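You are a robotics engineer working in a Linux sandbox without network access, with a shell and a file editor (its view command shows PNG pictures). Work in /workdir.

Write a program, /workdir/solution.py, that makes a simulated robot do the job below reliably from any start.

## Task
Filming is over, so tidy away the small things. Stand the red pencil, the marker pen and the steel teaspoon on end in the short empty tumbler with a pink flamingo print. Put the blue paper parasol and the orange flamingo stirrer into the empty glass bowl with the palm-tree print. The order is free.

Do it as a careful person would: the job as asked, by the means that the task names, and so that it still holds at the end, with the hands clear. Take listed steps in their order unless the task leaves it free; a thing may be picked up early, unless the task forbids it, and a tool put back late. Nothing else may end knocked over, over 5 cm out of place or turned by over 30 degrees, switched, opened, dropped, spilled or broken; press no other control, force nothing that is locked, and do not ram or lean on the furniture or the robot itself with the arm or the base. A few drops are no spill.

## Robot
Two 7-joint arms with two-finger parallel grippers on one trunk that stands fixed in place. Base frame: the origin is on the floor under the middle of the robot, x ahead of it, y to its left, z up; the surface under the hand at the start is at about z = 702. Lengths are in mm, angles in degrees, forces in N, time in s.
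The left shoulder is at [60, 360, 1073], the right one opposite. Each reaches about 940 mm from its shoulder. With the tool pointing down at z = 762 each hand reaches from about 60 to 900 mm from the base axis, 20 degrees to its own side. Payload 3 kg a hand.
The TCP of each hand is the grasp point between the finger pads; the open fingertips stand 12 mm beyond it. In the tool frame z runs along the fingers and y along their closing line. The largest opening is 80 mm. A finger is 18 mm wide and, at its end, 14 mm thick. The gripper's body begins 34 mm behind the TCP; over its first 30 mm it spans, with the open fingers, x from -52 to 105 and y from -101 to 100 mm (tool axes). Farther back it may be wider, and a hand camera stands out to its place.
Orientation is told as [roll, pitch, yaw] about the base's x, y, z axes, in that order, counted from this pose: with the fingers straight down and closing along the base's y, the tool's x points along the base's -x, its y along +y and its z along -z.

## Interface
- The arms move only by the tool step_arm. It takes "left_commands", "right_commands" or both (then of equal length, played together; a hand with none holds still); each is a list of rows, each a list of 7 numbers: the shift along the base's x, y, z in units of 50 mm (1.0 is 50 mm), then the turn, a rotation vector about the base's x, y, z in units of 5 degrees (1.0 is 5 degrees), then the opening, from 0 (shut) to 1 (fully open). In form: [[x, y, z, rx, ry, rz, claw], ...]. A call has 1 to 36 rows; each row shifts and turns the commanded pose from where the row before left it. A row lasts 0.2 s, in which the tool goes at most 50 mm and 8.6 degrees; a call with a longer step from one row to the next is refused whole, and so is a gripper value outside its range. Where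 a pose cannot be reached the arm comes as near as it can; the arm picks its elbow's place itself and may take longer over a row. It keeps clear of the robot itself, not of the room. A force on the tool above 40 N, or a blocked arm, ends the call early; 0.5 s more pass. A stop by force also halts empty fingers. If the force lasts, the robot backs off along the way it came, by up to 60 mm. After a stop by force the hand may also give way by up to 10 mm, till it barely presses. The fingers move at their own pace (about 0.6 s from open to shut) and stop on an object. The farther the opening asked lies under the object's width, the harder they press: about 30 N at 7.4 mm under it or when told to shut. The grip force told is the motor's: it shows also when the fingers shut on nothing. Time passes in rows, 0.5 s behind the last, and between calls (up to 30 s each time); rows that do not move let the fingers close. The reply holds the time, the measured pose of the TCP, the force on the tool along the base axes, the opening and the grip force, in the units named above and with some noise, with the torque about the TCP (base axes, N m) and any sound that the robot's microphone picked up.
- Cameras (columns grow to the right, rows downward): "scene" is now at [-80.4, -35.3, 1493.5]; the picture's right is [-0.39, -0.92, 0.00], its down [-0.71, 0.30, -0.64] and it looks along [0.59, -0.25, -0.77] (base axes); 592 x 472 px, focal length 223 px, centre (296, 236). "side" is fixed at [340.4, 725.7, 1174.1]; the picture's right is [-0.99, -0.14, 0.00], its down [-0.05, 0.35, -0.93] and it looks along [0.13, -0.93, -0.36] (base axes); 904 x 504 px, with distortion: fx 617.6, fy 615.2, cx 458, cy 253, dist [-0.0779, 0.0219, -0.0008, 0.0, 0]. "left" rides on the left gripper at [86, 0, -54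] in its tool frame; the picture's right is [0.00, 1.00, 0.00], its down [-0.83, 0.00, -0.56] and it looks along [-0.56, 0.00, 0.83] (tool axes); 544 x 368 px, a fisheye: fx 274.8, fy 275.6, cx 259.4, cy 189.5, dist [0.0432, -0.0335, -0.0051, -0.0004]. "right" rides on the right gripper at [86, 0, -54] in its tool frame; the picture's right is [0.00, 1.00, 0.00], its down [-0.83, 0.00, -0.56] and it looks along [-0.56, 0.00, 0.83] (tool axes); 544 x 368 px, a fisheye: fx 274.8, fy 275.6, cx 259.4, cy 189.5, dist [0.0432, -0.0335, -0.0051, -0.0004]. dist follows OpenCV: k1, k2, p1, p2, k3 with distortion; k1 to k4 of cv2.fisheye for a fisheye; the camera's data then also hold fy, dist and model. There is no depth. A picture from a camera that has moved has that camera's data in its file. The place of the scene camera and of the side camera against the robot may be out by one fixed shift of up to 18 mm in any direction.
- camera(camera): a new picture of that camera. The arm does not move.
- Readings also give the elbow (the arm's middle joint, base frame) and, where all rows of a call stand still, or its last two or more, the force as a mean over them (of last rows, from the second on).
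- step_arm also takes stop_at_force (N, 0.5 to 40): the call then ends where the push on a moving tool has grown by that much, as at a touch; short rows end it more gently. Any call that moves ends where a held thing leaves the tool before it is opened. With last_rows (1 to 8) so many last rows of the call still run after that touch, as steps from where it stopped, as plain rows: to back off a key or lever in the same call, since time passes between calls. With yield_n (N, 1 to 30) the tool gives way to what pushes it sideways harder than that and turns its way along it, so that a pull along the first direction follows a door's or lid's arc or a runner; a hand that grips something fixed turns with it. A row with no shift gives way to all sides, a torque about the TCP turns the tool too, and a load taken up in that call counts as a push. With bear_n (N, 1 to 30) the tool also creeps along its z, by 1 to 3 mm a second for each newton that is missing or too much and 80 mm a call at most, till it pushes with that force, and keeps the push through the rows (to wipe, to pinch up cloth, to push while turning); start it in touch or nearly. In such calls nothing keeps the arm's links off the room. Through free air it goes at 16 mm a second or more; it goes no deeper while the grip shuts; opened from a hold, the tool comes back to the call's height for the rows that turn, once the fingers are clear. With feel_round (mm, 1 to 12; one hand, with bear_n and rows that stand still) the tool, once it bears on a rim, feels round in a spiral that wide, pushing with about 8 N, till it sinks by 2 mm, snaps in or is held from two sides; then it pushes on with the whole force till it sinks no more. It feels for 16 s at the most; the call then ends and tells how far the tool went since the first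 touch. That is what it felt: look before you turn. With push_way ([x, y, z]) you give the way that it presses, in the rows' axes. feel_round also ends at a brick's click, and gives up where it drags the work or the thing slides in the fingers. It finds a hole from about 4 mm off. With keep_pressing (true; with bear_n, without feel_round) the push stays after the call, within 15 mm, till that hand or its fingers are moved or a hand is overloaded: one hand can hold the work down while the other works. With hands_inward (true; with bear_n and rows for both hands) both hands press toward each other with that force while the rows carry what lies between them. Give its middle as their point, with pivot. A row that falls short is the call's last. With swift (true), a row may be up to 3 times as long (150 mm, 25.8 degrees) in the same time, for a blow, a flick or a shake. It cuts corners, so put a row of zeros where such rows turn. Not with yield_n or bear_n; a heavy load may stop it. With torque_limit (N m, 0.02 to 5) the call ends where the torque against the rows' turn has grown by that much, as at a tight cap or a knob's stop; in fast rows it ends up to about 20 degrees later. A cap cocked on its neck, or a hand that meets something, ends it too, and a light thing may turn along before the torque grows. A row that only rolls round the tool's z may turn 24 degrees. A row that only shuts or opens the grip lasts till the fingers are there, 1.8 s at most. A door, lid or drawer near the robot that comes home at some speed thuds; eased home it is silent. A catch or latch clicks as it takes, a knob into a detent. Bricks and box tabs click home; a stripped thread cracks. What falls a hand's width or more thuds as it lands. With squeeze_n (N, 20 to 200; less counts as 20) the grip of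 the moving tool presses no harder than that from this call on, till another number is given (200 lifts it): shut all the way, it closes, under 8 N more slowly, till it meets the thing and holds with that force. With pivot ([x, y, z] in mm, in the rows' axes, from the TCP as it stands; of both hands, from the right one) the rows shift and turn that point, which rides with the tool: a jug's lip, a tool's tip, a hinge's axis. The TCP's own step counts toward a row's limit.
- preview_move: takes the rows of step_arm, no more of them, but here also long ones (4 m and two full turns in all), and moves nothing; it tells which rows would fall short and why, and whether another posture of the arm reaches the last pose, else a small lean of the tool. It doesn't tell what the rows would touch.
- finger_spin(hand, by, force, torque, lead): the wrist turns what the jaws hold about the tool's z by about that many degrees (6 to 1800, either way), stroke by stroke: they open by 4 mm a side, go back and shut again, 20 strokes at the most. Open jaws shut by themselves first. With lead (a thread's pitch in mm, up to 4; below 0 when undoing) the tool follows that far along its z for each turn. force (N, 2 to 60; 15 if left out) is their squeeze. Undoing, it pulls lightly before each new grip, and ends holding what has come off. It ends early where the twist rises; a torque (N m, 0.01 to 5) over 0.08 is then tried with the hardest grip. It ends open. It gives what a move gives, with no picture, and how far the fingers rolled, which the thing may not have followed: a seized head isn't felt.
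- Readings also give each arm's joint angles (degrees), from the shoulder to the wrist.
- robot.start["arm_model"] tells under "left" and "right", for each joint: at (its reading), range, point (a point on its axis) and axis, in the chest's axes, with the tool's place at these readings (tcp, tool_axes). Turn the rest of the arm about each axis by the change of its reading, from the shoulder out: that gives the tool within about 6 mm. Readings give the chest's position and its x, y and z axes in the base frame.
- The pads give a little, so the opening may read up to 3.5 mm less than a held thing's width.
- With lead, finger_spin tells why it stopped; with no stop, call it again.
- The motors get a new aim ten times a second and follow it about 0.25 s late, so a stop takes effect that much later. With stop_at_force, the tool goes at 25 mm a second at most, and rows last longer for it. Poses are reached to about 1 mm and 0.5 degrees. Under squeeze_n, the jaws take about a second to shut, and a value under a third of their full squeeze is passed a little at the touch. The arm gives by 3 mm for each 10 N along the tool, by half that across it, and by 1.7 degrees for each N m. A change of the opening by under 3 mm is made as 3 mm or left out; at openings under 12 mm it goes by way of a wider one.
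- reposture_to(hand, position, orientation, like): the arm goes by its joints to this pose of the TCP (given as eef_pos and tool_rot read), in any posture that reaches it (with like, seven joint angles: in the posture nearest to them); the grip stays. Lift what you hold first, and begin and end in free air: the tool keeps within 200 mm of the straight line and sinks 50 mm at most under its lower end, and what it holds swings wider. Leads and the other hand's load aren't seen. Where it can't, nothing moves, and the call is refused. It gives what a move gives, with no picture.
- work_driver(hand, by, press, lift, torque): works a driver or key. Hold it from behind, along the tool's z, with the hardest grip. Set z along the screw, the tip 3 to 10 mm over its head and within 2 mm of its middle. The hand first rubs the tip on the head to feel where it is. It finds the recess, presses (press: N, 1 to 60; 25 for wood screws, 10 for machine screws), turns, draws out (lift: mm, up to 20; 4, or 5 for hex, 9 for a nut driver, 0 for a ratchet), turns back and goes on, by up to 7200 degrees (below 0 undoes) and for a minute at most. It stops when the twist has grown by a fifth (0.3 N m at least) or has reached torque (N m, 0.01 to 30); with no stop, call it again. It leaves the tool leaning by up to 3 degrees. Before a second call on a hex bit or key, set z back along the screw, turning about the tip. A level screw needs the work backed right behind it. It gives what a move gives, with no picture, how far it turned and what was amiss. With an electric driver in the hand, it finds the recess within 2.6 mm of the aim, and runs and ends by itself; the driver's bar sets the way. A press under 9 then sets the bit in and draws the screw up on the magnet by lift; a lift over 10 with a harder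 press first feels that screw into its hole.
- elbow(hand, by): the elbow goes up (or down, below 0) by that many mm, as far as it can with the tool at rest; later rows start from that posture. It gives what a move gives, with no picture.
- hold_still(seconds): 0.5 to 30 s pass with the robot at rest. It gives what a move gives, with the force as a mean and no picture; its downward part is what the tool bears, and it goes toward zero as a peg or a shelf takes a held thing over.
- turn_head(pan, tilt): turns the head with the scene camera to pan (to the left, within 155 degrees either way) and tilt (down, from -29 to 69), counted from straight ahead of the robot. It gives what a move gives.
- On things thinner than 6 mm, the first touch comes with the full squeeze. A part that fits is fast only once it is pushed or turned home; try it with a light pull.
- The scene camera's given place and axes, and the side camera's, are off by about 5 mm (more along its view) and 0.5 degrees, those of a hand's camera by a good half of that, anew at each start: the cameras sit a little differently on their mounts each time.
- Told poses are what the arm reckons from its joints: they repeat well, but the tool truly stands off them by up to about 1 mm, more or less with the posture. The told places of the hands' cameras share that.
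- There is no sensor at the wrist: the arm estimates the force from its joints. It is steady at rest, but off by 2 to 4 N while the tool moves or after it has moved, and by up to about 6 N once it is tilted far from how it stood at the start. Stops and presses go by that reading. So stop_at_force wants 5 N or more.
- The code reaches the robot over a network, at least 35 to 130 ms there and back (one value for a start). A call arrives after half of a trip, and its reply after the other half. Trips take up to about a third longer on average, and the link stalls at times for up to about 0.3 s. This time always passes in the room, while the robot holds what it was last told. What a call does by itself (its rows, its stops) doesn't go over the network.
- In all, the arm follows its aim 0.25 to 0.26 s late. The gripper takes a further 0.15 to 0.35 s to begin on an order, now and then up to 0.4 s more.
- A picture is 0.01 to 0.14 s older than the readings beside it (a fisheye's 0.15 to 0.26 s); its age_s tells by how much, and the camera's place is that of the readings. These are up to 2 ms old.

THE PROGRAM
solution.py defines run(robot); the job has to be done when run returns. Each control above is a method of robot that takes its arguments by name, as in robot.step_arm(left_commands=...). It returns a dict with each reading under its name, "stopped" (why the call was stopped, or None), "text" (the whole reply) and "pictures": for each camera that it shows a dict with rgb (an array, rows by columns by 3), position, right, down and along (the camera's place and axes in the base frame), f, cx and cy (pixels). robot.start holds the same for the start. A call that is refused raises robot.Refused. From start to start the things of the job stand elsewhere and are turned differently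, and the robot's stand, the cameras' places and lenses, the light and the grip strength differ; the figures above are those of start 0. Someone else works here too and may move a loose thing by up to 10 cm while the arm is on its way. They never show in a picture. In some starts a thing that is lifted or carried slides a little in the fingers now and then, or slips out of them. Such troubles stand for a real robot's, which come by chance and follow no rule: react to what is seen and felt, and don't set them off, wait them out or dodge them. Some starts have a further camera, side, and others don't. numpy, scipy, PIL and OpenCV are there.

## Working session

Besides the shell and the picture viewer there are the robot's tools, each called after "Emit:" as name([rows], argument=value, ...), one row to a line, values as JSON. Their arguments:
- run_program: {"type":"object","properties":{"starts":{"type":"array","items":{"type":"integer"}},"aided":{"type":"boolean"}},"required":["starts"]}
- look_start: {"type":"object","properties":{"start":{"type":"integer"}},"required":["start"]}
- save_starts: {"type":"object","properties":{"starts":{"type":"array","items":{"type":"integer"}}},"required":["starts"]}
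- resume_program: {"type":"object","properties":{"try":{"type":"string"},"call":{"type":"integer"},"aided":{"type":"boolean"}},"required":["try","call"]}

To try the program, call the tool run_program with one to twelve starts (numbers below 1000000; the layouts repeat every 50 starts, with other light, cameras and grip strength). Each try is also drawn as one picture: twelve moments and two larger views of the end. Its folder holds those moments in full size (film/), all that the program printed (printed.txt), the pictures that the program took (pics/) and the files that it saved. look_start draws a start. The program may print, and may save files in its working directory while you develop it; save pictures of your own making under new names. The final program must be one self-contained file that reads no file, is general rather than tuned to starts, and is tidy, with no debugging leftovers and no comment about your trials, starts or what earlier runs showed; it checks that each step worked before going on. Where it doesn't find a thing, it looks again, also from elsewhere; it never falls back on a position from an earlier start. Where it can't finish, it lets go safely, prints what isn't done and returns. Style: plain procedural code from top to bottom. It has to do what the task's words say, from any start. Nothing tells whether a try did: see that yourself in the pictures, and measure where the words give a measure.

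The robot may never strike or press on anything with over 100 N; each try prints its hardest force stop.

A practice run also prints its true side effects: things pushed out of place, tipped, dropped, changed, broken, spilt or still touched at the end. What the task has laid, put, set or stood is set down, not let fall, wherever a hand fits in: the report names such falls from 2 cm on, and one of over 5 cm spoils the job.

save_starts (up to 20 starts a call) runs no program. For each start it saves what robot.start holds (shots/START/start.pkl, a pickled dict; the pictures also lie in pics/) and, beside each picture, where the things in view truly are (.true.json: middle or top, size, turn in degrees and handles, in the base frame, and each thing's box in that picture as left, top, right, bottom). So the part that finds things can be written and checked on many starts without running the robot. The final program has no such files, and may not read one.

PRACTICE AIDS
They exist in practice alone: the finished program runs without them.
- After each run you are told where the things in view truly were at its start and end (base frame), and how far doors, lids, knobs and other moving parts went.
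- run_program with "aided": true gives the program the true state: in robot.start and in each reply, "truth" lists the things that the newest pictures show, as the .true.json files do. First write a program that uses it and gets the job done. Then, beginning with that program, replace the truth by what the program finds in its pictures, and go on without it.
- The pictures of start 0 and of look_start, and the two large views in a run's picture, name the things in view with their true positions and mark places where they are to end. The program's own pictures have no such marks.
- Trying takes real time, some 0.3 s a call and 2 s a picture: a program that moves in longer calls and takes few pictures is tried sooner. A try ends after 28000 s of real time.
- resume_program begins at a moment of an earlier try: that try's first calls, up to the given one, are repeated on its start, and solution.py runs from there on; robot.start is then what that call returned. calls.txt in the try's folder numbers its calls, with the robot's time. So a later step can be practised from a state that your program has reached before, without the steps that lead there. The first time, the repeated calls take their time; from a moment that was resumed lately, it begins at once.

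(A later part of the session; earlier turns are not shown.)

```bash
cd /workdir && cat src/40_arms* src/50_plan*
```

```text
# ---------------------------------------------------------------- the arms' reach and room

def arm_model(start, hand):
    model = start['arm_model'][hand]
    axes, origin = np.array(start['chest axes']).T, np.array(start['chest position'])
    return {'at': np.array(model['at']), 'range': np.array(model['range']),
            'point': np.array(model['point']) @ axes.T + origin, 'axis': unit(model['axis']) @ axes.T,
            'tcp': axes @ model['tcp'] + origin, 'tool': axes @ np.array(model['tool_axes']).T}


def forward(arm, q):
    """For rows of joint angles: the tool's place and axes, and each joint's place and axis."""
    turn, shift = np.tile(np.eye(3), (len(q), 1, 1)), np.zeros((len(q), 3))
    points, axes = [], []
    for j in range(7):
        points.append(turn @ arm['point'][j] + shift)
        axes.append(turn @ arm['axis'][j])
        turn = turn @ rotation(np.outer(q[:, j] - arm['at'][j], arm['axis'][j]))
        shift = points[-1] - turn @ arm['point'][j]
    return turn @ arm['tcp'] + shift, turn @ arm['tool'], np.stack(points, 1), np.stack(axes, 1)


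def inverse(arm, p, R, seed=None):
    """Joint angles for rows of tool poses, and how awkward each is: infinitely, if it is out of reach."""
    low, high = arm['range'][:, 0] + 5, arm['range'][:, 1] - 5
    low[3] = 30
    if seed is None:
        q = np.tile([0., 40, 0, 95, 0, 45, 0], (len(p), 1))
        q[:, 0] = azimuth_of(p - arm['point'][0]) * np.sign(arm['axis'][0, 2])
        _, R1, _, axes = forward(arm, q)
        twist = R1.transpose(0, 2, 1) @ R
        roll = np.degrees(np.arctan2(twist[:, 1, 0] - twist[:, 0, 1], twist[:, 0, 0] + twist[:, 1, 1]))
        q[:, 6] = roll * dot(axes[:, 6], R1[:, :, 2])
        low[6], high[6] = -720, 720
    else:
        q = np.array(np.broadcast_to(seed, (len(p), 7)))
    for step in range(40):
        if step == 18 and seed is None:
            middle = arm['range'][6].mean()
            q[:, 6] = (q[:, 6] - middle + 180) % 360 + middle - 180
            low[6], high[6] = arm['range'][6] + [5, -5]
        p1, R1, points, axes = forward(arm, q)
        miss = np.hstack([p - p1, 200 * np.radians(rotation_vector(R @ R1.transpose(0, 2, 1)))])
        ease = np.where((q <= low) | (q >= high), 0.3, 1) * [1, 1, 0.5, 1, 1, 1, 1]
        J = np.concatenate([np.cross(axes, p1[:, None] - points), 200 * axes], 2) * ease[..., None]
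        change = np.degrees(J @ np.linalg.solve(J.transpose(0, 2, 1) @ J + 60 * np.eye(6), miss[..., None]))[..., 0] * ease
        q = np.clip(q + change / np.maximum(1, np.abs(change).max(1, keepdims=True) / 15), low, high)
    awkward = (1.5 * np.exp(-np.minimum(q - low, high - q) / 10).sum(1) + (q[:, 2] / 50) ** 2 + (q[:, 4] / 110) ** 4)
    return q, np.where(norm(miss) < 1, awkward, np.inf)


def hand_balls(gap):
    """The hand as balls (x, y, z, radius) in the tool's axes; the fingers' balls come first."""
    finger = [(0, 7, 3, 10), (0, 11, -12, 12), (0, 16, -26, 13)] + [(x, y, 9.5, 3) for x in (-7, 7) for y in (2, 12)]
    return np.array([(x, side * (gap / 2 + y), z, radius) for side in (-1, 1) for x, y, z, radius in finger]
                    + [(x, y, -46, 13) for x in (-10, 10) for y in range(-88, 89, 16)]
                    + [(0, y, -76, 32) for y in range(-69, 70, 23)]
                    + [(-36, 0, -56, 20), (-36, 0, -72, 20), (86, 0, -61, 24), (60, 0, -82, 18), (40, 0, -92, 16),
                       (0, 0, -130, 55), (0, 0, -170, 50), (0, 0, -207, 50)]
                    + [(*(60 * direction(a)[:2]), -128, 25) for a in range(0, 360, 45)], float)


def thing_balls(kind):
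    shape = np.array(THINGS[kind]['shape'], float)
    z = np.linspace(shape[0, 0], shape[-1, 0], int(LENGTH[kind] / 6))
    balls = [(0, 0, height, np.interp(height, *shape.T)) for height in z]
    if kind == 'parasol':
        balls += [(*(r * direction(a)[:2]), 93 - r / 3, 4) for r in (10, 20, 30) for a in range(0, 360, 450 // r)]
    return np.array(balls)


def placed(balls, p, R):
    """Balls given in the axes R at p, in the base frame; p and R may be rows."""
    centres = np.asarray(p)[..., None, :] + balls[:, :3] @ np.swapaxes(R, -1, -2)
    return np.concatenate([centres, np.broadcast_to(balls[:, 3:], centres.shape[:-1] + (1,))], -1)


def link_balls(arm, q):
    """The forearm, which bulges to one side of the wrist, as balls."""
    _, _, points, axes = forward(arm, q)
    wrist, back = points[:, 4], unit(axes[:, 4] * dot(points[:, 3] - points[:, 4], axes[:, 4])[:, None])
    balls = [(points[:, 3] + share * (wrist - points[:, 3]), 65) for share in np.linspace(0, 1, 7)]
    balls += [(wrist + up * back + aside * axes[:, 5], radius)
              for up, aside, radius in ((0, 85, 60), (60, 85, 48), (120, 70, 46), (180, 35, 55), (240, 0, 60))]
    return np.stack([np.c_[centres, np.full(len(q), radius)] for centres, radius in balls], 1)


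def gaps_to(balls, others):
    distance, nearest = cKDTree(others[:, :3]).query(balls[..., :3], distance_upper_bound=220)
    return np.minimum(distance - np.append(others[:, 3], 0)[nearest], 150) - balls[..., 3]


def room(job, balls, without=None, on_table=0):
    """For each row of balls, its least gap to anything known; the first on_table balls may touch the table."""
    x, y, z, radius = np.moveaxis(balls, -1, 0)
    gaps = z - job['table'] - radius
    gaps[..., :on_table] = 100
    for beside, top in ((x - PLATFORM[0], PLATFORM[1]), (y - UNSURVEYED[0], job['table'] + UNSURVEYED[1])):
        gaps = np.minimum(gaps, np.hypot(beside.clip(0), (z - top).clip(0)) - radius)
    for name, rim in job['rims'].items():
        beside = norm(balls[..., :2] - rim[:2]) - wall_radius(rim, job['table'], z)
        beside = np.abs(beside + 1.5) - 1.5 if name in OPEN_VESSELS else beside
        gaps = np.minimum(gaps, np.hypot(beside.clip(0), (z - rim[2]).clip(0)) - radius)
    others = [placed(thing_balls(kind), thing['foot'], thing['axes'])
              for kind, thing in job['things'].items() if kind != without]
    for group in others + [job['leaves']]:
        if len(group):
            gaps = np.minimum(gaps, gaps_to(balls, group))
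    return gaps.min(-1)


def tightness(gap, least=2., scale=9.):
    """A cost that grows as a gap shrinks, and is infinite under the least gap."""
    return np.where(gap < least, np.inf, 4 * np.exp(-(gap - least).clip(0) / scale))
# ---------------------------------------------------------------- planning a grip and a place

def pick_rows(table, rows):
    return {name: column[rows] for name, column in table.items()}


def add_reach(job, hand, poses, count):
    """Keeps the cheapest poses that the arm reaches, also at their offsets, with the awkwardness in their cost."""
    arm = job['arms'][hand]
    wrists = poses['p'] - 207 * poses['R'][:, :, 2]
    poses = pick_rows(poses, np.isfinite(poses['cost']) & (norm(wrists - arm['point'][1]) < 800))
    poses = pick_rows(poses, np.argsort(poses['cost'])[:count])
    if len(poses['cost']):
        poses['q'], awkward = inverse(arm, poses['p'], poses['R'])
        poses['cost'] = poses['cost'] + awkward + tightness(room(job, link_balls(arm, poses['q'])), 5, 15)
        poses = pick_rows(poses, np.isfinite(poses['cost']))
    for name in ('before', 'after'):
        if name in poses and len(poses['cost']):
            poses['cost'] = poses['cost'] + 0.3 * inverse(arm, poses['p'] + poses[name], poses['R'], poses['q'])[1]
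    order = np.argsort(poses['cost'])
    return pick_rows(poses, order[np.isfinite(poses['cost'][order])])


def fingertip_drop(R, gap):
    """How far the lowest corner of the fingers hangs under the TCP."""
    return -12 * R[..., 2, 2] + 9 * np.abs(R[..., 2, 0]) + (gap / 2 + 12) * np.abs(R[..., 2, 1])


def grip_axes(axis, side, tilt, flip):
    """Fingers that close across an axis, come from that side and tilt toward the foot; flip -1 turns the camera away."""
    cos, sin = np.cos(np.radians(tilt))[:, None], np.sin(np.radians(tilt))[:, None]
    return frame(-side * cos - axis * sin, flip[:, None] * (side * sin - axis * cos))


def grips(job, thing):
    """The ways to take hold of a thing that have room for the hand, as columns."""
    kind, axis = thing['kind'], thing['axes'][:, 2]
    lying, own = thing['where'] == 'table' and abs(axis[2]) < 0.5, placed(thing_balls(kind), thing['foot'], thing['axes'])
    spot, tilt, flip, roll, skew = combinations(
        range(len(GRIPS[kind])), (-45, -35, -25, -12, 0, 12, 25, 35, 45, 60, 75, 82, 90), (1, -1),
        range(-20, 21, 10) if lying else range(-180, 180, 10), (0, -20, 20, -40, 40, -55, 55) if lying else (0,))
    z, width, height, cost = np.array(GRIPS[kind], float)[spot.astype(int)].T[[0, 1, 2, 3 if lying else 4]]
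    knob = z > LENGTH[kind]
    side = rotation(np.outer(roll, axis)) @ unit(UP - axis * axis[2] + [1e-3, 0, 0])
    straight = grip_axes(axis, side, tilt, flip)
    R, askew = rotation(side * skew[:, None]) @ straight, np.radians(np.abs(skew))
    gap = np.where(knob, KNOB_GAP, (width + 20 + 18 * np.sin(askew)) / np.cos(askew)).round()
    middle = along(thing, z) + lying * height[:, None] * UP
    p = middle - np.where(knob, 0, 2)[:, None] * R[:, :, 2]
    raised = (job['table'] + fingertip_drop(R, gap) - p[:, 2]).clip(0) / (-R[:, 2, 2]).clip(0.2)
    bite = middle[:, 2] - job['table'] - (gap + width + 24) / 2 * np.abs(R[:, 2, 1])
    cost = (cost + np.where(knob, ((90 - tilt) / 14) ** 2, (tilt / np.where(raised > 5, 38, 55)) ** 4)
            + (skew / 22) ** 2 + (R[:, 2, 1] / (0.2 if lying else 0.7)) ** 2)
    if kind == 'stirrer' and not lying:
        cost = cost + (width > 10) * 4 * (1 - (R[:, :, 1] @ thing['axes'][:, 1]) ** 2) ** 2
    rides_over = (skew != 0) * (18 * np.abs(R[:, 2, 0]) + 1 + job['table'] - middle[:, 2]).clip(0)
    cost = cost + 2 * rides_over
    for miss in job['misses'][kind]:
        cost = cost + 1.2 * (z == miss['z']) + 0.8 * (tilt == miss['tilt']) + 2 * (skew * miss['skew'] != 0)
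    cost[(bite < 1.5) | (gap > 78) | (knob != (tilt > 65)) | (R[:, 2, 2] > -0.2)] = np.inf
    if thing['where'] in ('glass', 'tumbler'):
        end, way = lower_end(kind, thing['foot'][None], thing['axes'][None])
        lift = np.tile(way * (job['rims'][thing['where']][2] - end[0, 2] + 30), (len(p), 1))
    else:
        lift = 100 * unit(UP - 0.5 * R[:, :, 2])
    found = pick_rows({'p': p - raised[:, None] * R[:, :, 2], 'R': R, 'straight': straight, 'gap': gap, 'width': width,
                       'z': z, 'tilt': tilt, 'flip': flip, 'skew': skew, 'touch': raised > 0, 'before': -60 * R[:, :, 2],
                       'after': lift, 'cost': cost}, cost < 14)
    under_canopy = {**job, 'rims': {name: rim for name, rim in job['rims'].items() if name != thing['where']}}
    for gap in set(found['gap']):
        rows, by_knob = pick_rows(found, found['gap'] == gap), gap == KNOB_GAP
        hands = [placed(hand_balls(gap * opening), rows['p'] + back * rows['before'], rows['R'])
                 for opening, back in ((1, 0), (1, 0.5), (0.6, 0), (0.2, 0))]
        gaps = [room(under_canopy if by_knob else job, balls, kind, FINGER_BALLS) for balls in hands]
        gaps.append(gaps_to(hands[0][:, FINGER_BALLS:], own).min(1) + 6)
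        found['cost'][found['gap'] == gap] += tightness(np.min(gaps, 0), 1.5 if lying or by_knob else 5, 6)
    return found


def hold_of(thing, p, R):
    """A thing's pose in the axes of a tool at p, R."""
    return {'kind': thing['kind'], 'foot': (thing['foot'] - p) @ R, 'axes': R.T @ thing['axes']}


def held_balls(hold):
    return placed(thing_balls(hold['kind']), hold['foot'], hold['axes'])


def stances(job, kind):
    """Good poses for a thing in its vessel: its foot, the way along it, and a cost."""
    rim, floor = job['rims'][GOAL[kind]], job['table'] + FLOOR
    leans, backs, sideways = STANCES.get(kind, ((4, 10, 16, 22), (-8, 0, 8, 15), (0, -12, 12)))
    azimuth, lean, back, aside = combinations(range(0, 360, 15), leans, backs, sideways)
    ends = [*rim[:2], 0] - direction(azimuth) * back[:, None] + direction(azimuth + 90) * aside[:, None]
    ways = direction(azimuth, lean)
    balls = placed(thing_balls(kind), ends, frame(ways, direction(azimuth + 90)))
    ends[:, 2] = floor + 0.5 - (balls[..., 2] - balls[..., 3]).min(1)
    balls[..., 2] += ends[:, 2:]
    alone = {**job, 'things': {}, 'leaves': []}
    wall = np.min([room(alone, balls[:, 2:] + [0, 0, rise, 0], on_table=99) for rise in (0, 30, 60)], 0)
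    crowd = np.min([room({**job, 'rims': {}}, balls + [0, 0, rise, 0], kind, 99) for rise in (0, 20, 40)], 0)
    cost = 0.5 * tightness(wall, 1, 4) + 0.6 * tightness(crowd, -12, 8)
    cost = cost + {'parasol': np.minimum(np.abs(55 - lean) / 10, (170 - lean) / 20),
                   'stirrer': np.abs(aside) / 40}.get(kind, (22 - lean) / 60)
    best = np.arange(len(cost)).reshape(-1, len(backs) * len(sideways))
    best = best[np.arange(len(best)), cost[best].argmin(1)]
    best = best[np.isfinite(cost[best])]
    return ends[best], ways[best], cost[best]


def places_in_vessel(job, hand, hold, options):
    """Tool poses that put the held thing into its vessel, the best first."""
    kind, (ends, ways, cost) = hold['kind'], options
    end, way = hold['foot'], hold['axes'][:, 2]
    if kind in EITHER_END and -end @ way < LENGTH[kind] / 2:
        end, way = end + LENGTH[kind] * way, -way
    stance, roll, hang = combinations(range(len(ends)), range(0, 360, 20), (0, 11) if -end @ way < 110 else (0,))
    stance = stance.astype(int)
    R = rotation(ways[stance] * roll[:, None]) @ frame(ways, UP)[stance] @ frame(way, [1, 0, 0.3]).T
    rise = job['rims'][GOAL[kind]][2] + 40 - job['table']
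    found = {'p': ends[stance] + np.outer(hang, UP) - R @ end, 'R': R, 'before': np.outer(rise - hang, UP),
             'after': -50 * R[:, :, 2], 'end': ends[stance],
             'cost': cost[stance] + hang / 15 + (lean_of(-R[:, :, 2]) / 65) ** 4 + (R[:, 2, 1] / 0.5) ** 2}
    found = pick_rows(found, found['cost'] < 8)
    found['cost'] += tightness(room(job, placed(hand_balls(hold['gap']), found['p'], found['R']), kind), 3, 8)
    return add_reach(job, hand, found, 700)


def places_on_table(job, hand, hold):
    """Tool poses that lay the held thing on a free spot within easy reach of both arms, the best first."""
    kind = hold['kind']
    x, y, azimuth = combinations(np.arange(380, 701, 40), np.arange(-200, 201, 40), range(0, 360, 30))
    ways = direction(azimuth, 70 if kind == 'parasol' else 90)
    R = frame(ways, -UP) @ frame(hold['axes'][:, 2], [0.01, 0, 1]).T
    middles = np.c_[x, y, np.full_like(x, job['table'] + LYING_HEIGHT[kind])]
    p = middles - R @ along(hold, LENGTH[kind] / 2)
    p[:, 2] = np.maximum(p[:, 2], job['table'] + fingertip_drop(R, hold['gap']))
    cost = (tightness(room(job, placed(held_balls(hold), p, R), kind, 999), 15, 40) + 0.5 * ways[:, 0]
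            + tightness(room(job, placed(hand_balls(40), p, R), kind, FINGER_BALLS), 5) + np.hypot(x - 520, y) / 200)
    cost[np.any((middles[:, :2] < job['corners'][0] + 90) | (middles[:, :2] > job['corners'][1] - 90), 1)] = np.inf
    return add_reach(job, hand, {'p': p, 'R': R, 'before': np.tile(90 * UP, (len(p), 1)), 'after': -50 * R[:, :, 2],
                                 'cost': cost}, 400)


def plan_move(job, thing):
    """The best hand and grip to bring a thing to its vessel, or else to a handier spot on the table."""
    kind, plans = thing['kind'], []
    found, options = grips(job, thing), stances(job, kind)
    for hand in HANDS:
        reached, tried = add_reach(job, hand, found, 2500), set()
        for row in range(len(reached['cost'])):
            grip = {**pick_rows(reached, row), 'hand': hand}
            grip['hold'] = {**hold_of(thing, grip['p'], grip['straight']), 'gap': grip['width'] + 14}
            if row == 0:
                plans.append({**grip, 'goal': 'table', 'total': grip['cost'] + 7 + 4 * job['shifts'][kind]})
            family = grip['z'], grip['tilt'], grip['flip']
            hanging = max(grip['z'], LENGTH[kind] - grip['z']) if kind in EITHER_END else grip['z']
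            if family in tried or hanging < 88 and kind != 'parasol':
                continue
            if len(tried) >= 12 or grip['cost'] > min(plan['total'] for plan in plans) - 1:
                break
            tried.add(family)
            places = places_in_vessel(job, hand, grip['hold'], options)
            if len(places['cost']):
                plans.append({**grip, 'goal': GOAL[kind], 'total': grip['cost'] + places['cost'][0]})
    return min(plans, key=lambda plan: plan['total'], default=None)


def rake_poses(job, rake, share):
    """The tool's poses at this share of a raking stroke, in which the fingers come upright by and by."""
    R = tool_pose(rake['azimuth'], rake['tilt'] * (1 - 0.7 * share), rake['spin'])
    p = rake['start'] + 90 * share * rake['way']
    p[..., 2] = job['table'] + fingertip_drop(R, 0) + 0.7
    return p, R


def plan_rake(job, thing):
    """A way to set shut fingers behind a lying thing that no grip reaches, and to sweep it toward a shoulder."""
    kind, axis, plans = thing['kind'], thing['axes'][:, 2], []
    z, veer, behind, turn, tilt, spin = combinations(np.linspace(5, LENGTH[kind] - 5, 14), range(-60, 61, 15), (6, 10, 16, 24),
                                                     range(-40, 41, 10), (0, 15, 25, 30, 35, 45), (0, 45, -45, 90, -90, 180))
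    radius, own = np.interp(z, *np.array(THINGS[kind]['shape']).T), placed(thing_balls(kind), thing['foot'], thing['axes'])
    for hand in HANDS:
        outward = azimuth_of(along(thing, z) - job['arms'][hand]['point'][0])
        way = -direction(outward + veer)
        rakes = {'start': along(thing, z) - way * behind[:, None], 'way': way, 'azimuth': outward + turn, 'tilt': tilt, 'spin': spin}
        rakes['p'], rakes['R'] = rake_poses(job, rakes, 0)
        clearance = behind * norm(np.cross(way, axis)) - radius - 14 * np.abs(direction(outward + turn) @ axis)
        rakes['cost'] = (tightness(clearance, -8, 5) + (veer / 50) ** 2 + 4 * (way @ axis) ** 2 + (spin % 180 > 0)
                         + 4 * np.abs(z / LENGTH[kind] - 0.5))
        rakes = add_reach(job, hand, {**rakes, 'before': np.tile(60 * UP, (len(z), 1))}, 20000)
        if len(rakes['cost']):
            poses = [rake_poses(job, rakes, share) for share in (0, 0.3, 0.6, 1)]
            gaps = [room(job, placed(hand_balls(0), p + rise * UP, R), kind, FINGER_BALLS) for p, R in poses for rise in (0, 35, 70)]
            gaps.append(gaps_to(placed(hand_balls(0), *poses[0]), own).min(1) + 14)
            swept = placed(thing_balls(kind), thing['foot'] + 60 * rakes['way'], thing['axes'])
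            rakes['cost'] += tightness(np.min(gaps, 0), 3) + tightness(room(job, swept, kind, 999), -99, 90)
            plans.append({**pick_rows(rakes, rakes['cost'].argmin()), 'hand': hand, 'goal': 'nearer'})
    return min((plan for plan in plans if np.isfinite(plan['cost'])), key=lambda plan: plan['cost'], default=None)
```

```bash
cd /workdir && cat src/60_move* src/70_know*
```

```text
# ---------------------------------------------------------------- moving and looking

def pose(job, hand):
    now = job['now']
    return (np.array(now[hand + '_eef_pos'], float),
            Rotation.from_euler('xyz', now[hand + '_tool_rot'], degrees=True).as_matrix() @ TOOL_DOWN)


def joints(job, hand):
    return np.array(job['now'][hand + '_joint angles'], float)


def other(hand):
    return HANDS[1 - HANDS.index(hand)]


def follow(job, hand, path, pace=30., rest=0, **options):
    """Goes through the poses at pace mm a row; tells whether the tool got to the last one."""
    (p0, R0), rows, claw = pose(job, hand), [], float(job['gap'][hand]) / 80
    for p, R in path:
        shift, turn = p - p0, rotation_vector(R @ R0.T)
        count = int(max(1, np.ceil(norm(shift) / pace), np.ceil(norm(turn) / min(8, pace / 3))))
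        rows += [[*map(float, shift / count / 50), *map(float, turn / count / 5), claw]] * count
        p0, R0 = p, R
    rows += [[0] * 6 + [claw]] * rest
    for first in range(0, len(rows), 36):
        job['now'] = job['robot'].step_arm(**{hand + '_commands': rows[first:first + 36]}, **options)
        if job['now']['stopped']:
            note(job, hand, 'STOP', job['now']['stopped'][:110], 'short', (p0 - pose(job, hand)[0]).round(1))
            return False
    p, R = pose(job, hand)
    if norm(p - p0) > 3 or norm(rotation_vector(R @ R0.T)) > 2: note(job, hand, 'OFF', (p - p0).round(1), norm(rotation_vector(R @ R0.T)).round(1), joints(job, hand))
    return norm(p - p0) < 3 and norm(rotation_vector(R @ R0.T)) < 2


def shift(job, hand, by, pace=20., **options):
    p, R = pose(job, hand)
    return follow(job, hand, [(p + by, R)], pace, **options)


def set_gap(job, hand, gap):
    """Moves the fingers, waits for them, and gives the opening that they reach."""
    job['gap'][hand] = gap
    for _ in range(3):
        follow(job, hand, [], rest=5)
        if not job['now']['stopped']:
            break
    return job['now'][hand + '_finger_gap']


def release(job, hand, where):
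    """Notes that the held thing has left the hand, and where it is to be looked for."""
    hold, (p, R) = job['hold'][hand], pose(job, hand)
    job['things'][hold['kind']] = {'kind': hold['kind'], 'where': where, 'foot': p + R @ hold['foot'],
                                   'axes': R @ hold['axes'], 'seen': False}
    job['hold'][hand] = None


def holding(job, hand):
    """Whether the fingers still stand on the thing that they took."""
    hold, (p, R) = job['hold'][hand], pose(job, hand)
    if hold and job['now'][hand + '_finger_gap'] < 0.6:
        ends = p + along(hold, np.array([0, LENGTH[hold['kind']]])) @ R.T
        note(job, 'LOST', hold['kind'], p.round())
        release(job, hand, vessel_at(job, ends[ends[:, 2].argmin()]))
    return job['hold'][hand] is not None


def load_balls(job, hand):
    """The hand and what it holds."""
    hold = job['hold'][hand]
    return np.vstack([hand_balls(max(job['gap'][hand], 20))] + ([held_balls(hold)] if hold else []))


def arm_balls(job, hand, tool_balls):
    """An arm as it stands now, with these balls at its tool."""
    return np.vstack([placed(tool_balls, *pose(job, hand)), link_balls(job['arms'][hand], joints(job, hand)[None])[0]])


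def arm_room(job, hand, p, R, q):
    """For rows of poses, the least gap from this arm to the things, and to the other arm less a margin."""
    second = arm_balls(job, other(hand), load_balls(job, other(hand)))
    if job['hold'][other(hand)]:
        second = np.vstack([second, second - [0, 0, 60, 0], second - [0, 0, 125, 0]])
    balls = np.concatenate([placed(load_balls(job, hand), p, R), link_balls(job['arms'][hand], q)], 1)
    return np.minimum(room(job, balls), gaps_to(balls, second).min(-1) - 30)


def route(job, hand, p, R, q):
    """Poses that turn all joints evenly to q, raised in the middle as far as it takes; and how much room they lack."""
    arm, q0, (p0, R0), routes = job['arms'][hand], joints(job, hand), pose(job, hand), []
    share = np.linspace(0, 1, int(max(np.abs(q - q0).max() / 6, norm(p - p0) / 35)) + 4)
    angles = q0 + np.outer(share, q - q0)
    even, turns = forward(arm, angles)[:2]
    even += np.outer(1 - share, p0 - even[0]) + np.outer(share, p - even[-1])
    turns[0], turns[-1] = R0, R
    gaps = arm_room(job, hand, even, turns, angles)
    wanted = np.minimum(30, np.minimum(gaps[0] + 0.1 * norm(even - p0), gaps[-1] + 0.1 * norm(even - p)) - 3)
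    for height, steep in ((0, 1), (40, 4), (80, 4), (130, 5), (190, 6), (100, 30), (200, 30)):
        path = even + np.outer(height * np.clip(steep * np.minimum(share, 1 - share), 0, 1), UP)
        reached, awkward = inverse(arm, path, turns, angles) if height else (angles, np.zeros(1))
        lack = (wanted - arm_room(job, hand, path, turns, reached)).max().clip(0) + 18 * np.isinf(awkward[1:-1]).any()
        routes.append((list(zip(path[1:], turns[1:])), lack))
        if lack == 0:
            break
    return min(routes, key=lambda found: found[1])


def travel(job, hand, p, R, q):
    """Goes through free air to a pose, and tries again from where it is if it falls short; a slip ends it."""
    held = holding(job, hand)
    for _ in range(3):
        path, lack = route(job, hand, p, R, q)
        note(job, hand, 'route lacks', round(lack, 1)) if lack > 8 else None
        arrived = lack < 22 and follow(job, hand, path, 28 if held else 42, rest=2)
        if holding(job, hand) != held:
            return False
        if arrived:
            return True
        shift(job, hand, 40 * UP)
    return False


def go_to(job, hand, p, R):
    q, awkward = inverse(job['arms'][hand], np.array([p], float), R[None])
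    return np.isfinite(awkward[0]) and travel(job, hand, np.array(p, float), R, q[0])


def park(job, hand):
    side = 1 if hand == 'left' else -1
    spot = np.array([380., 560 * side, job['table'] + 380])
    return norm(pose(job, hand)[0] - spot) < 10 or go_to(job, hand, spot, tool_pose(20 * side, 0))


def in_the_way(job, hand):
    """The other arm, as what a hand's camera can't see through."""
    return arm_balls(job, other(hand), hand_balls(job['now'][other(hand) + '_finger_gap']))


def photograph(job, hand):
    fingers = placed(hand_balls(job['now'][hand + '_finger_gap'])[:FINGER_BALLS] + [0, 0, 0, 3], *pose(job, hand))
    picture = job['robot'].camera(camera=hand)['pictures'][hand]
    return blanked(make_view(picture, hand, job['mount'][hand]), np.vstack([fingers, in_the_way(job, hand)]))


def look_at(job, hand, points, unlike=(), facing=None):
    """A picture of a row of points: square to the row, from another side than the unlike views, and along facing."""
    azimuth, lean, distance, spin = combinations(range(0, 360, 20), (3, 20, 35, 50, 62), (230, 290, 380), range(0, 360, 60))
    target, back = points.mean(0), direction(azimuth, lean)
    eyes, R = target + back * distance[:, None], tool_pose(azimuth + 180, lean, spin) @ rotation([0, 15, 0])
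    p, screens = eyes - R @ CAMERA, [in_the_way(job, hand)]
    if target[2] < job['table'] + 60:
        screens += [rim - [0, 0, 25, 0] for rim in job['rims'].values() if norm(rim[:2] - target[:2]) > rim[3]]
    cost = (distance / 75 + (lean / 60) ** 2 + (lean_of(-R[:, :, 2]) / 60) ** 4 + (norm(p - pose(job, hand)[0]) / 500) ** 2
            + 3 * (back @ unit(points[-1] - points[0])) ** 4 + 8 * hidden(eyes, points, np.vstack(screens)).mean(1))
    for view in unlike:
        cost += 5 * ramp(back @ unit(view['position'] - target), 0.7, 0.95)
    if facing is not None:
        cost += 4 * ramp(np.abs(back @ facing), 0.7, 0.1)
    cost[placed(hand_balls(job['gap'][hand]), p, R)[..., 2].min(1) < job['table'] + 130] = np.inf
    found = add_reach(job, hand, {'p': p, 'R': R, 'cost': cost}, 700)
    if len(found['cost']):
        found['cost'] += (np.abs(found['q'] - joints(job, hand)).max(1) / 120
                          + tightness(arm_room(job, hand, found['p'], found['R'], found['q']), 25, 15))
        for _ in range(8):
            best = pick_rows(found, found['cost'].argmin())
            if np.isfinite(best['cost']) and route(job, hand, best['p'], best['R'], best['q'])[1] < 5:
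                note(job, 'look', hand, 'cost %.1f' % best['cost']) if best['cost'] > 11 else None
                travel(job, hand, best['p'], best['R'], best['q'])
                break
            found['cost'][np.abs(found['q'] - best['q']).max(1) < 35] += 20
    return photograph(job, hand)


def nearer_hand(point):
    return 'left' if point[1] > -60 else 'right'
# ---------------------------------------------------------------- keeping track of the things

def survey(job):
    """Pictures of the whole table from both hands."""
    views = []
    for hand in HANDS:
        park(job, other(hand))
        job['gap'][hand] = 80
        for x, y, height, azimuth, tilt, spin in SURVEY[hand]:
            go_to(job, hand, [x, y, job['table'] + height], tool_pose(azimuth, tilt, spin))
            views.append(photograph(job, hand))
    return views


def map_vessels(job, views):
    """Finds all vessels and foliage, and among the vessels the two that the task names."""
    table = job['table']
    found = find_rims(views, *(TABLE_SEARCH + [[50, -40], [-20, -40]]), table + np.arange(66, 125, 4), np.arange(28, 120, 2.))
    rims = [rim for score, rim in found if score > 0.22]
    job['leaves'], job['rims'], job['things'] = find_leaves(views, table, rims), dict(enumerate(rims)), {}
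    for name, (radius, height, colour) in VESSELS.items():
        fits = {}
        for key, rim in job['rims'].items():
            if abs(rim[3] - radius) < 6 and abs(rim[2] - table - height) < 10:
                printed, filled = print_and_filling(views, rim, table, colour)
                fits[key] = ramp(printed, 0.003, 0.012) - filled
        if fits and max(fits.values()) > 0.45:
            job['rims'][name] = np.r_[job['rims'].pop(max(fits, key=fits.get))[:2], table + height, radius]


def track_vessel(job, name, views):
    """Follows a vessel, and what is in it, to where the views show it; gives how far that is, or None if they don't."""
    rim = job['rims'][name]
    found = find_rims(best_views(views, rim[:3], 4), rim[:2] - 125, rim[:2] + 125, [rim[2]], [0.988 * rim[3] - 0.5])
    found = [(score - norm(new[:2] - rim[:2]) / 2000, new) for score, new in found[:4]
             if not any(overlap(new, rest) for key, rest in job['rims'].items() if key != name)]
    score, new = max(found, key=lambda pair: pair[0], default=(0, rim))
    moved = np.r_[new[:2] - rim[:2], 0]
    note(job, 'track', name, round(score, 2), moved.round(1)[:2]) if score < 0.2 or norm(moved) > 5 else None
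    if score < (0.14 if norm(moved) < 8 else 0.2):
        return None
    rim[:2] = new[:2]
    for thing in job['things'].values():
        if thing['where'] == name:
            thing['foot'] = thing['foot'] + moved
    return norm(moved)


def vessel_at(job, point):
    for name in OPEN_VESSELS:
        rim = job['rims'].get(name)
        if rim is not None and norm(point[:2] - rim[:2]) < rim[3] and point[2] < rim[2] + 10:
            return name
    return 'table'


def lookalikes(job, kind):
    """What could be taken for this thing and has been seen, as balls: the other red thing, or all that passes for steel."""
    kinds = {'teaspoon': THINGS, 'stirrer': ['pencil'], 'pencil': ['stirrer']}.get(kind, [])
    balls = [placed(thing_balls(name) + [0, 0, 0, 1], thing['foot'], thing['axes'])
             for name, thing in job['things'].items() if thing['seen'] and name in kinds]
    if kind == 'teaspoon' and 'tumbler' in job['rims']:
        rim = job['rims']['tumbler']
        balls.append(np.c_[rim[:3] + (rim[3] - 1) * direction(np.arange(0, 360, 3)), np.full(120, 1.5)])
    return balls


def recognise(job, kind, views, low, high, expected, least):
    """Finds a thing in a stretch of the table, lying or in a vessel, and keeps its pose; None if it isn't seen."""
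    table, low, high = job['table'], np.maximum(low, job['area'][0]), np.minimum(high, job['area'][1])
    job['things'].pop(kind, None)
    if np.any(high - low < 10):
        return None
    if balls := lookalikes(job, kind):
        views = [blanked(view, np.vstack(balls)) for view in views]
    fits = []
    if kind != 'parasol':
        fits += [find_leaning(kind, name, views, table, rim) for name, rim in job['rims'].items()
                 if (name == expected or name in VESSELS) and np.all((rim[:2] > low - 30) & (rim[:2] < high + 30))]
    if kind != 'parasol' and kind in GOAL:
        fits.append(find_lying(kind, views, table, low, high, list(job['rims'].values()) + job['ruled_out'][kind]))

    def merit(fit):
        if fit['where'] == 'table':
            return fit['score'] + {'parasol': 0.2, 'stirrer': 0.1}.get(kind, 0)
        return fit['score'] + 0.35 * (fit['where'] == expected or kind == 'parasol')

    if kind in HEADS and all(fit['score'] < 0.62 for fit in fits):
        fit = find_aloft(kind, views, table, low, high, 'glass' if (kind, expected) == ('parasol', 'glass') else 'aloft')
        end = lower_end(kind, fit['foot'][None], fit['axes'][None])[0][0]
        fits.append({**fit, 'where': vessel_at(job, end), 'score': fit['score'] - 0.15 * (kind != 'parasol')})
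    best = max(fits, key=merit, default=None)
    note(job, 'rec', kind, *['%.3s %.2f' % (f['where'], f['score']) for f in fits], *([along(best, LENGTH[kind] / 2).round(), best['axes'][:, 2].round(2)] if best else []))
    if best and merit(best) > least:
        job['things'][kind] = {**best, 'seen': True}
    return job['things'].get(kind)


def map_glass(job, views):
    """Finds the tall glass that the parasol stands in, and the straw that is to stay there."""
    spot = along(job['things']['parasol'], 40)
    rims = find_rims(best_views(views, spot, 5), spot - 45, spot + 45, spot[2] + np.arange(10, 65, 2), np.arange(26, 42, 2.))
    job['rims']['glass'] = rims[0][1] + [0, 0, 1, 1] if rims else np.r_[spot[:2], spot[2] + 40, 40]
    job['things']['parasol']['where'] = 'glass'
    note(job, 'glass', job['rims']['glass'].round(1))
    recognise(job, 'straw', views, spot[:2] - 40, spot[:2] + 40, 'glass', 0.9)


def take_stock(job, views):
    """Finds the vessels, and every thing whose place isn't known."""
    if any(name not in job['rims'] or track_vessel(job, name, views) is None for name in VESSELS):
        map_vessels(job, views)
    for kind in sorted(GOAL, key=lambda kind: kind == 'teaspoon'):
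        if kind not in job['things']:
            expected = GOAL[kind] if kind in job['put_in'] else 'glass' if kind == 'stirrer' else 'table'
            thing = recognise(job, kind, views, *job['area'], expected, 0.5 if expected == 'table' else 0.6)
            if kind == 'parasol' and thing and 'glass' not in job['rims'] and thing['foot'][2] > job['table'] + 30:
                map_glass(job, views)


def look_for(job, kind):
    """Takes a close look where a thing is thought to be, then farther round; gives the thing as it is seen, or None."""
    thing = job['things'][kind]
    where, spot = thing['where'], along(thing, LENGTH[kind] / 2)
    points = along(thing, LENGTH[kind] * np.linspace(0.7 if where == 'glass' else 0, 1, 5))
    if where == 'table' and not thing['seen']:
        points = np.array([[*spot[:2], job['table']]])
    hand, views, found = nearer_hand(spot), [], None
    park(job, other(hand))
    if where == 'table':
        del job['things'][kind]
    for count, reach in ((2 if where == 'table' and kind not in HEADS else 3, 125), (4, 125), (6, 250)):
        while len(views) < count:
            views.append(look_at(job, hand, points, views))
        for name in OPEN_VESSELS:
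            if name == where or name in VESSELS and norm(job['rims'][name][:2] - spot[:2]) < 300:
                track_vessel(job, name, views)
        if found := recognise(job, kind, views, spot[:2] - reach, spot[:2] + reach, where, 0.64):
            break
    if not found and where == 'table' and thing['seen']:
        job['ruled_out'][kind].append(np.r_[spot, 50])
    if found and found['where'] != 'table':
        look_at_neighbours(job, found, views)
    return found


def look_at_neighbours(job, thing, views):
    """Updates the other things in a thing's vessel, which it may have nudged."""
    spot = job['rims'][thing['where']][:2]
    for kind in ('straw', 'parasol', 'marker', 'pencil'):
        known = job['things'].get(kind)
        if known and known is not thing and known['where'] == thing['where']:
            job['things'][kind] = recognise(job, kind, views, spot - 110, spot + 110, known['where'], 0.68) or known


def still_there(job, hand, thing):
    """Whether the hand's camera shows the thing in its known place; one that was seen there again is not doubted twice."""
    kind, views, lying = thing['kind'], [photograph(job, hand)], thing['where'] == 'table'
    fits = [fit_pose(kind, where, views, thing['foot'][None], thing['axes'][None], [(1.5, 1.5, 0), (0, 0, 1)], 1)
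            for where in (('table', 'glare') if lying else (thing['where'],))]
    best = max(fits, key=lambda fit: fit['score'])
    note(job, 'pregrip', round(best['score'], 2), (along(best, 70) - along(thing, 70)).round(1)) if best['score'] < 0.7 or norm(best['foot'] - thing['foot']) > 5 else None
    if best['score'] > (0.45 if lying else 0.3) and norm(best['foot'] - thing['foot']) < 9:
        return True
    middle = along(thing, LENGTH[kind] / 2)
    job['doubted'].append(middle)
    return np.sum(norm(np.array(job['doubted']) - middle) < 7) > 1


def check_hold(job, hand, from_aside, own):
    """Measures whether the thing has swung or slid in the fingers, and keeps its new pose if the views leave no doubt."""
    hold, (p, R) = job['hold'][hand], pose(job, hand)
    kind, way = hold['kind'], hold['axes'][:, 2]
    swing, slide, aside = combinations(np.arange(-45, 46, 1.5), range(-24, 25, 4), range(-6, 7, 3))
    turns = rotation(np.outer(swing, [0, 1, 0]))
    feet = hold['foot'] + np.outer(slide, way) + np.outer(aside, np.cross(way, [0, 1, 0]))
    feet, axes = p + np.einsum('nij,nj->ni', turns, feet) @ R.T, R @ turns @ hold['axes']

    def strayed(feet, axes):
        off = (feet - p) @ R - hold['foot']
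        return np.maximum(norm(off), norm(off + LENGTH[kind] * (axes[..., 2] @ R - way)))

    def between_pads(feet, axes):
        feet, ways = (feet - p) @ R, axes[..., 2] @ R
        off_pads = norm(np.cross(feet, ways) - np.cross(hold['foot'], way))
        slid = np.abs(dot(feet, ways) - hold['foot'] @ way)
        return -0.02 * (off_pads - 7).clip(0) - 0.02 * (slid - 25).clip(0) - 0.5 * np.abs(ways[:, 1])

    same, free = (fit_pose(kind, 'hand', [from_aside, from_aside, own], feet, axes, [(2, 2, 2)] * 2, 3, allowed)
                  for allowed in (lambda *poses: -0.1 * (strayed(*poses) - 7).clip(0), between_pads))
    note(job, 'hold', kind, '%.2f %.2f' % (same['score'], free['score']), 'by', strayed(free['foot'], free['axes']).round(), 'gap', job['now'][hand + '_finger_gap'])
    if free['score'] > max(0.48, same['score'] + 0.19):
        hold.update(hold_of(free, p, R))
```

```bash
cd /workdir && cat src/80_job* src/90_debug*; cat dev/ed.py dev/log.sh dev/odd.sh
```

```text
# ---------------------------------------------------------------- picking up and putting down

def lower(job, hand, p, R, slack):
    """Feels its way to a pose; gives how far short of it something stopped the tool."""
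    short = norm(pose(job, hand)[0] - p)
    for _ in range(3):
        before = short
        follow(job, hand, [(p, R)], 2 if short < 25 else 5, stop_at_force=6)
        short = norm(pose(job, hand)[0] - p)
        if short <= slack or before - short < 4:
            break
    return short


def stand_before(job, hand, target):
    """Goes to the pose from which a grip or a place is approached."""
    p, R = target['p'] + target['before'], target['R']
    return travel(job, hand, p, R, inverse(job['arms'][hand], p[None], R[None], target['q'])[0][0])


def pick_up(job, thing, plan):
    """Grips a thing and lifts it; tells whether it is in the hand."""
    hand, kind, p, R = plan['hand'], thing['kind'], plan['p'], plan['R']
    job['gap'][hand] = plan['gap']
    if not stand_before(job, hand, plan) or not still_there(job, hand, thing):
        return False
    follow(job, hand, [(p + 0.3 * plan['before'], R)], 14)
    slack = 3 + 4 * plan['touch']
    if lower(job, hand, p - UP * plan['touch'], R, slack) <= slack:
        width = set_gap(job, hand, 0)
        note(job, 'grip', kind, width, 'for', plan['width'], (pose(job, hand)[0] - p).round(1))
        if 0.6 < width < plan['width'] + 5:
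            job['hold'][hand] = {**plan['hold'], 'gap': width + 14}
            del job['things'][kind]
            for share, pace in ((0.15, 6), (0.85, 16)):
                if holding(job, hand):
                    shift(job, hand, share * plan['after'], pace)
            return holding(job, hand)
        set_gap(job, hand, plan['gap'])
    job['misses'][kind].append(plan)
    note(job, 'NO GRIP', (pose(job, hand)[0] - p).round(1))
    follow(job, hand, [(p + plan['before'], R)], 14)
    return False


def let_go(job, hand, place, where):
    """Opens the fingers a little, draws them back and lifts the hand away."""
    if holding(job, hand):
        release(job, hand, where)
    set_gap(job, hand, max(14, job['now'][hand + '_finger_gap'] + 12))
    p, R = pose(job, hand)
    follow(job, hand, [(p + place['after'], R), (p + place['after'] + 60 * UP, R)], 14)


def watch_hold(job, hand):
    """Looks with the other hand at the held thing and the vessel under it; tells whether the vessel is seen."""
    hold, (p, R), views = job['hold'][hand], pose(job, hand), []
    name = GOAL[hold['kind']]
    points = np.vstack([p + along(hold, np.linspace(0, LENGTH[hold['kind']], 7)) @ R.T,
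                        job['rims'][name][:3] - np.outer([0, 20, 40], UP)])
    for _ in range(3):
        views.append(look_at(job, other(hand), points[np.argsort(points[:, 2])], views, R[:, 1]))
        if track_vessel(job, name, views[-1:]) is not None:
            check_hold(job, hand, views[-1], photograph(job, hand))
            return True
    return False


def set_down_inside(job, hand, place):
    """Lowers the held thing into its vessel and lets go; lifts it again if it is blocked or the vessel has gone."""
    kind = job['hold'][hand]['kind']
    shift(job, hand, -22 * UP, 12)
    short = lower(job, hand, place['p'], place['R'], 15)
    note(job, 'lowered, short', round(short, 1))
    if not holding(job, hand) or short < 18 and (track_vessel(job, GOAL[kind], [photograph(job, other(hand))]) or 0) < 12:
        let_go(job, hand, place, GOAL[kind])
        job['put_in'].add(kind)
    else:
        follow(job, hand, [(place['p'] + place['before'], place['R'])], 10)


def put_in_vessel(job, hand):
    """Holds the thing over its vessel till a look shows that nothing has changed much, then sets it down inside."""
    hold, checked, blocked = job['hold'][hand], None, []
    for _ in range(8):
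        ends, ways, cost = stances(job, hold['kind'])
        for end in blocked:
            cost = cost + 3 * ramp(norm(ends - end), 20, 8)
        places = places_in_vessel(job, hand, hold, (ends, ways, cost))
        if not len(places['cost']):
            return
        change = np.abs(places['q'] - checked['q']).max(1) if checked else np.full(len(places['cost']), 99)
        best = np.argmin(places['cost'] + (change / 8).clip(0, 3))
        place = pick_rows(places, best)
        note(job, 'place', hold['kind'], 'cost %.1f tilt %d az %d change %d' % (place['cost'], lean_of(-place['R'][:, 2]), azimuth_of(place['R'][:, 2]), change[best])) if change[best] > 8 else None
        if change[best] < 12 and follow(job, hand, [(place['p'] + place['before'], place['R'])], 14):
            set_down_inside(job, hand, place)
            blocked.append(place['end'])
        elif not (park(job, other(hand)) and stand_before(job, hand, place)):
            return
        if not holding(job, hand) or len(blocked) == 3 or not watch_hold(job, hand):
            return
        checked = place


def put_on_table(job, hand):
    """Lays the held thing on a free spot of the table."""
    park(job, other(hand))
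    job['shifts'][job['hold'][hand]['kind']] += 1
    places = places_on_table(job, hand, job['hold'][hand])
    for row in range(0, min(len(places['cost']), 40), 10):
        place = pick_rows(places, row)
        if holding(job, hand) and stand_before(job, hand, place):
            shift(job, hand, -50 * UP, 16)
            lower(job, hand, place['p'], place['R'], 5)
            let_go(job, hand, place, 'table')


def rake(job, thing, plan):
    """Sweeps a thing nearer with shut fingers."""
    hand = plan['hand']
    job['gap'][hand] = 0
    if stand_before(job, hand, plan) and still_there(job, hand, thing) and shift(job, hand, -40 * UP, 14):
        if lower(job, hand, plan['p'], plan['R'], 5) < 10:
            follow(job, hand, [rake_poses(job, plan, share) for share in np.linspace(0.1, 1, 10)], 5)
            thing.update(foot=thing['foot'] + 40 * plan['way'], seen=False)
        shift(job, hand, 90 * UP)


def move_once(job, thing):
    """One attempt to bring a thing to its vessel, or nearer to it; tells whether there was a way to try."""
    plan = plan_move(job, thing) or thing['where'] == 'table' and plan_rake(job, thing)
    note(job, 'PLAN', thing['kind'], *([plan['hand'], plan['goal']] + ['%s %.3g' % (k, plan[k]) for k in ('cost', 'total', 'z', 'tilt', 'flip', 'gap') if k in plan] if plan else ['NONE']))
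    if not plan:
        return False
    hand = plan['hand']
    park(job, other(hand))
    if plan['goal'] == 'nearer':
        rake(job, thing, plan)
    elif pick_up(job, thing, plan):
        if plan['goal'] != 'table':
            put_in_vessel(job, hand)
        if holding(job, hand):
            put_on_table(job, hand)
    return True


# ---------------------------------------------------------------- the job

def is_done(job, kind):
    thing = job['things'].get(kind)
    return bool(thing) and thing['seen'] and thing['where'] == GOAL[kind]


def put_away(job, kind):
    """Looks and moves in turn, till a look shows the thing in its vessel or doesn't show it at all."""
    for moves_left in range(7, -1, -1):
        if kind not in job['things'] or not look_for(job, kind) or is_done(job, kind) or not moves_left:
            return
        if not move_once(job, job['things'][kind]):
            return


def tidy(job):
    first = [photograph(job, hand) for hand in HANDS]
    views = survey(job)
    job['mount'], job['table'], job['corners'] = calibrate(views + first)
    job['area'] = np.clip(job['corners'] + [[-120, -120], [120, 60]], *TABLE_SEARCH)
    for rounds_left in range(3, -1, -1):
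        take_stock(job, views)
        for kind in GOAL:
            if all(name in job['rims'] for name in VESSELS) and not any(job['hold'].values()) and not is_done(job, kind):
                put_away(job, kind)
        if all(is_done(job, kind) for kind in GOAL) or any(job['hold'].values()) or not rounds_left:
            return
        views = survey(job)


def clear_hands(job):
    """Sets down whatever is still held, and takes both hands out of the way."""
    for hand in HANDS:
        if holding(job, hand):
            put_on_table(job, hand)
    for hand in HANDS:
        park(job, hand)


def run(robot):
    warnings.simplefilter('ignore')
    job = {'robot': robot, 'now': robot.start, 'arms': {hand: arm_model(robot.start, hand) for hand in HANDS},
           'gap': dict.fromkeys(HANDS, 80), 'hold': dict.fromkeys(HANDS), 'mount': dict.fromkeys(HANDS, np.zeros(6)),
           'table': NOMINAL_TABLE, 'rims': {}, 'things': {}, 'leaves': [], 'put_in': set(),
           'shifts': dict.fromkeys(GOAL, 0), 'doubted': [], 'ruled_out': {kind: [] for kind in GOAL},
           'misses': {kind: [] for kind in GOAL}}
    try:
        tidy(job)
    except robot.Refused as refusal:
        print('The robot refused a call:', refusal)
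    clear_hands(job)
    left = [f'the {kind} is not seen in the {GOAL[kind]}' for kind in GOAL if not is_done(job, kind)]
    print('Not done: ' + ', '.join(left) if left else 'All put away.')

import copy as _copy, pickle as _pickle
_LOG = []
_N = [0]
def note(job, *words):
    if 'robot' not in job: return print('%4.0f' % job['now']['t'] if 'now' in job else '', *words)
    with open('notes.txt', 'a') as f: print('%4.0f' % job['now']['t'], *[w.tolist() if isinstance(w, np.generic) else w for w in words], file=f)
def _snap(job):
    return _copy.deepcopy({k: ({a: b for a, b in v.items() if a not in ('pictures', 'arm_model', 'text')} if k == 'now' else v) for k, v in job.items() if k != 'robot'})
def _ids(x):
    if isinstance(x, dict) and 'rgb' in x: return ('view', x['id'])
    if isinstance(x, (list, tuple)): return [_ids(y) for y in x]
    return _copy.deepcopy(x)
def _logged(name):
    inner = globals()[name]
    def outer(job, *a, **k):
        entry = {'name': name, 'job': _snap(job), 'args': _ids(a), 'kw': _ids(k), 'pic': _N[0]}
        _LOG.append(entry)
        out = inner(job, *a, **k)
        entry['out'] = _ids(out)
        return out
    globals()[name] = outer
class _Robot:
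    def __init__(self, robot): self._r = robot
    def __getattr__(self, name): return getattr(self._r, name)
    def camera(self, **k):
        out = self._r.camera(**k)
        _N[0] += 1
        self._truth = out.get('truth')
        _LOG.append({'name': 'truth', 'pic': _N[0], 'truth': out.get('truth')})
        return out
_blanked = blanked
def blanked(view, balls):
    fresh = 'id' not in view
    view = _blanked(view, balls)
    if fresh:
        view['id'] = _N[0]
        if _N[0]: _LOG.append({'name': 'view', 'pic': _N[0], 'hand': view['hand'], 'balls': balls})
    return view
_run = run
def run(robot):
    for name in ('recognise', 'check_hold', 'track_vessel', 'pick_up', 'still_there', 'map_vessels', 'plan_move', 'let_go'):
        if name in globals(): _logged(name)
    try:
        _run(_Robot(robot))
    finally:
        _pickle.dump(_LOG, open('log.pkl', 'wb'))
def sub(f,a,b,n=1):
    f='/workdir/'+f;s=open(f).read(); assert s.count(a)>=1,(f,a); open(f,'w').write(s.replace(a,b,n))
def cut(f,a,b,new):
    f='/workdir/'+f;s=open(f).read(); i=s.index(a); j=s.index(b,i) if b else len(s); open(f,'w').write(s[:i]+new+s[j:])
#!/bin/bash
sed 's/the force on the tool changed by as much as was asked; the commanded pose now.* short/F/; s/stopped in row//; s/(\(left\|right\) hand)://' runs/$1/notes.txt | grep -v "STOP  [0-9]*  F \[.* -[1-4]\.[0-9]*\]" | sed -n "${2:-1},${3:-999}p" | cut -c1-140
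#!/bin/bash
# only the unusual lines of the notes
for d in runs/$1*; do echo "== $d"; bash dev/log.sh $(basename $d) | awk '
/ rec /{ if ($1>70) { best=0; for(i=4;i<=NF;i++){ if($i ~ /^(tum|bow|gla|tab)$/){ s=$(i+1); if($i!="tab"||$3=="parasol") s+=0.3; if(s>best) best=s } } if (best<0.72 && $3!="straw") print }; next}
/PLAN/{ if ($4=="NONE"||$5=="table"||$5=="nearer"||$9>7.5) print; next}
/ hold /{ if ($5>$4+0.12) print; next}
/lowered/{ if ($4>6) print; next}
/ place /{ if ($NF!=99 || $5>5) print; next}
/ grip /{ next}
/pregrip/{ if ($3<0.42) print; next}
/track glass 0.1[4-9]/{next}
/ glass \[/{next}
{print}'; done
```

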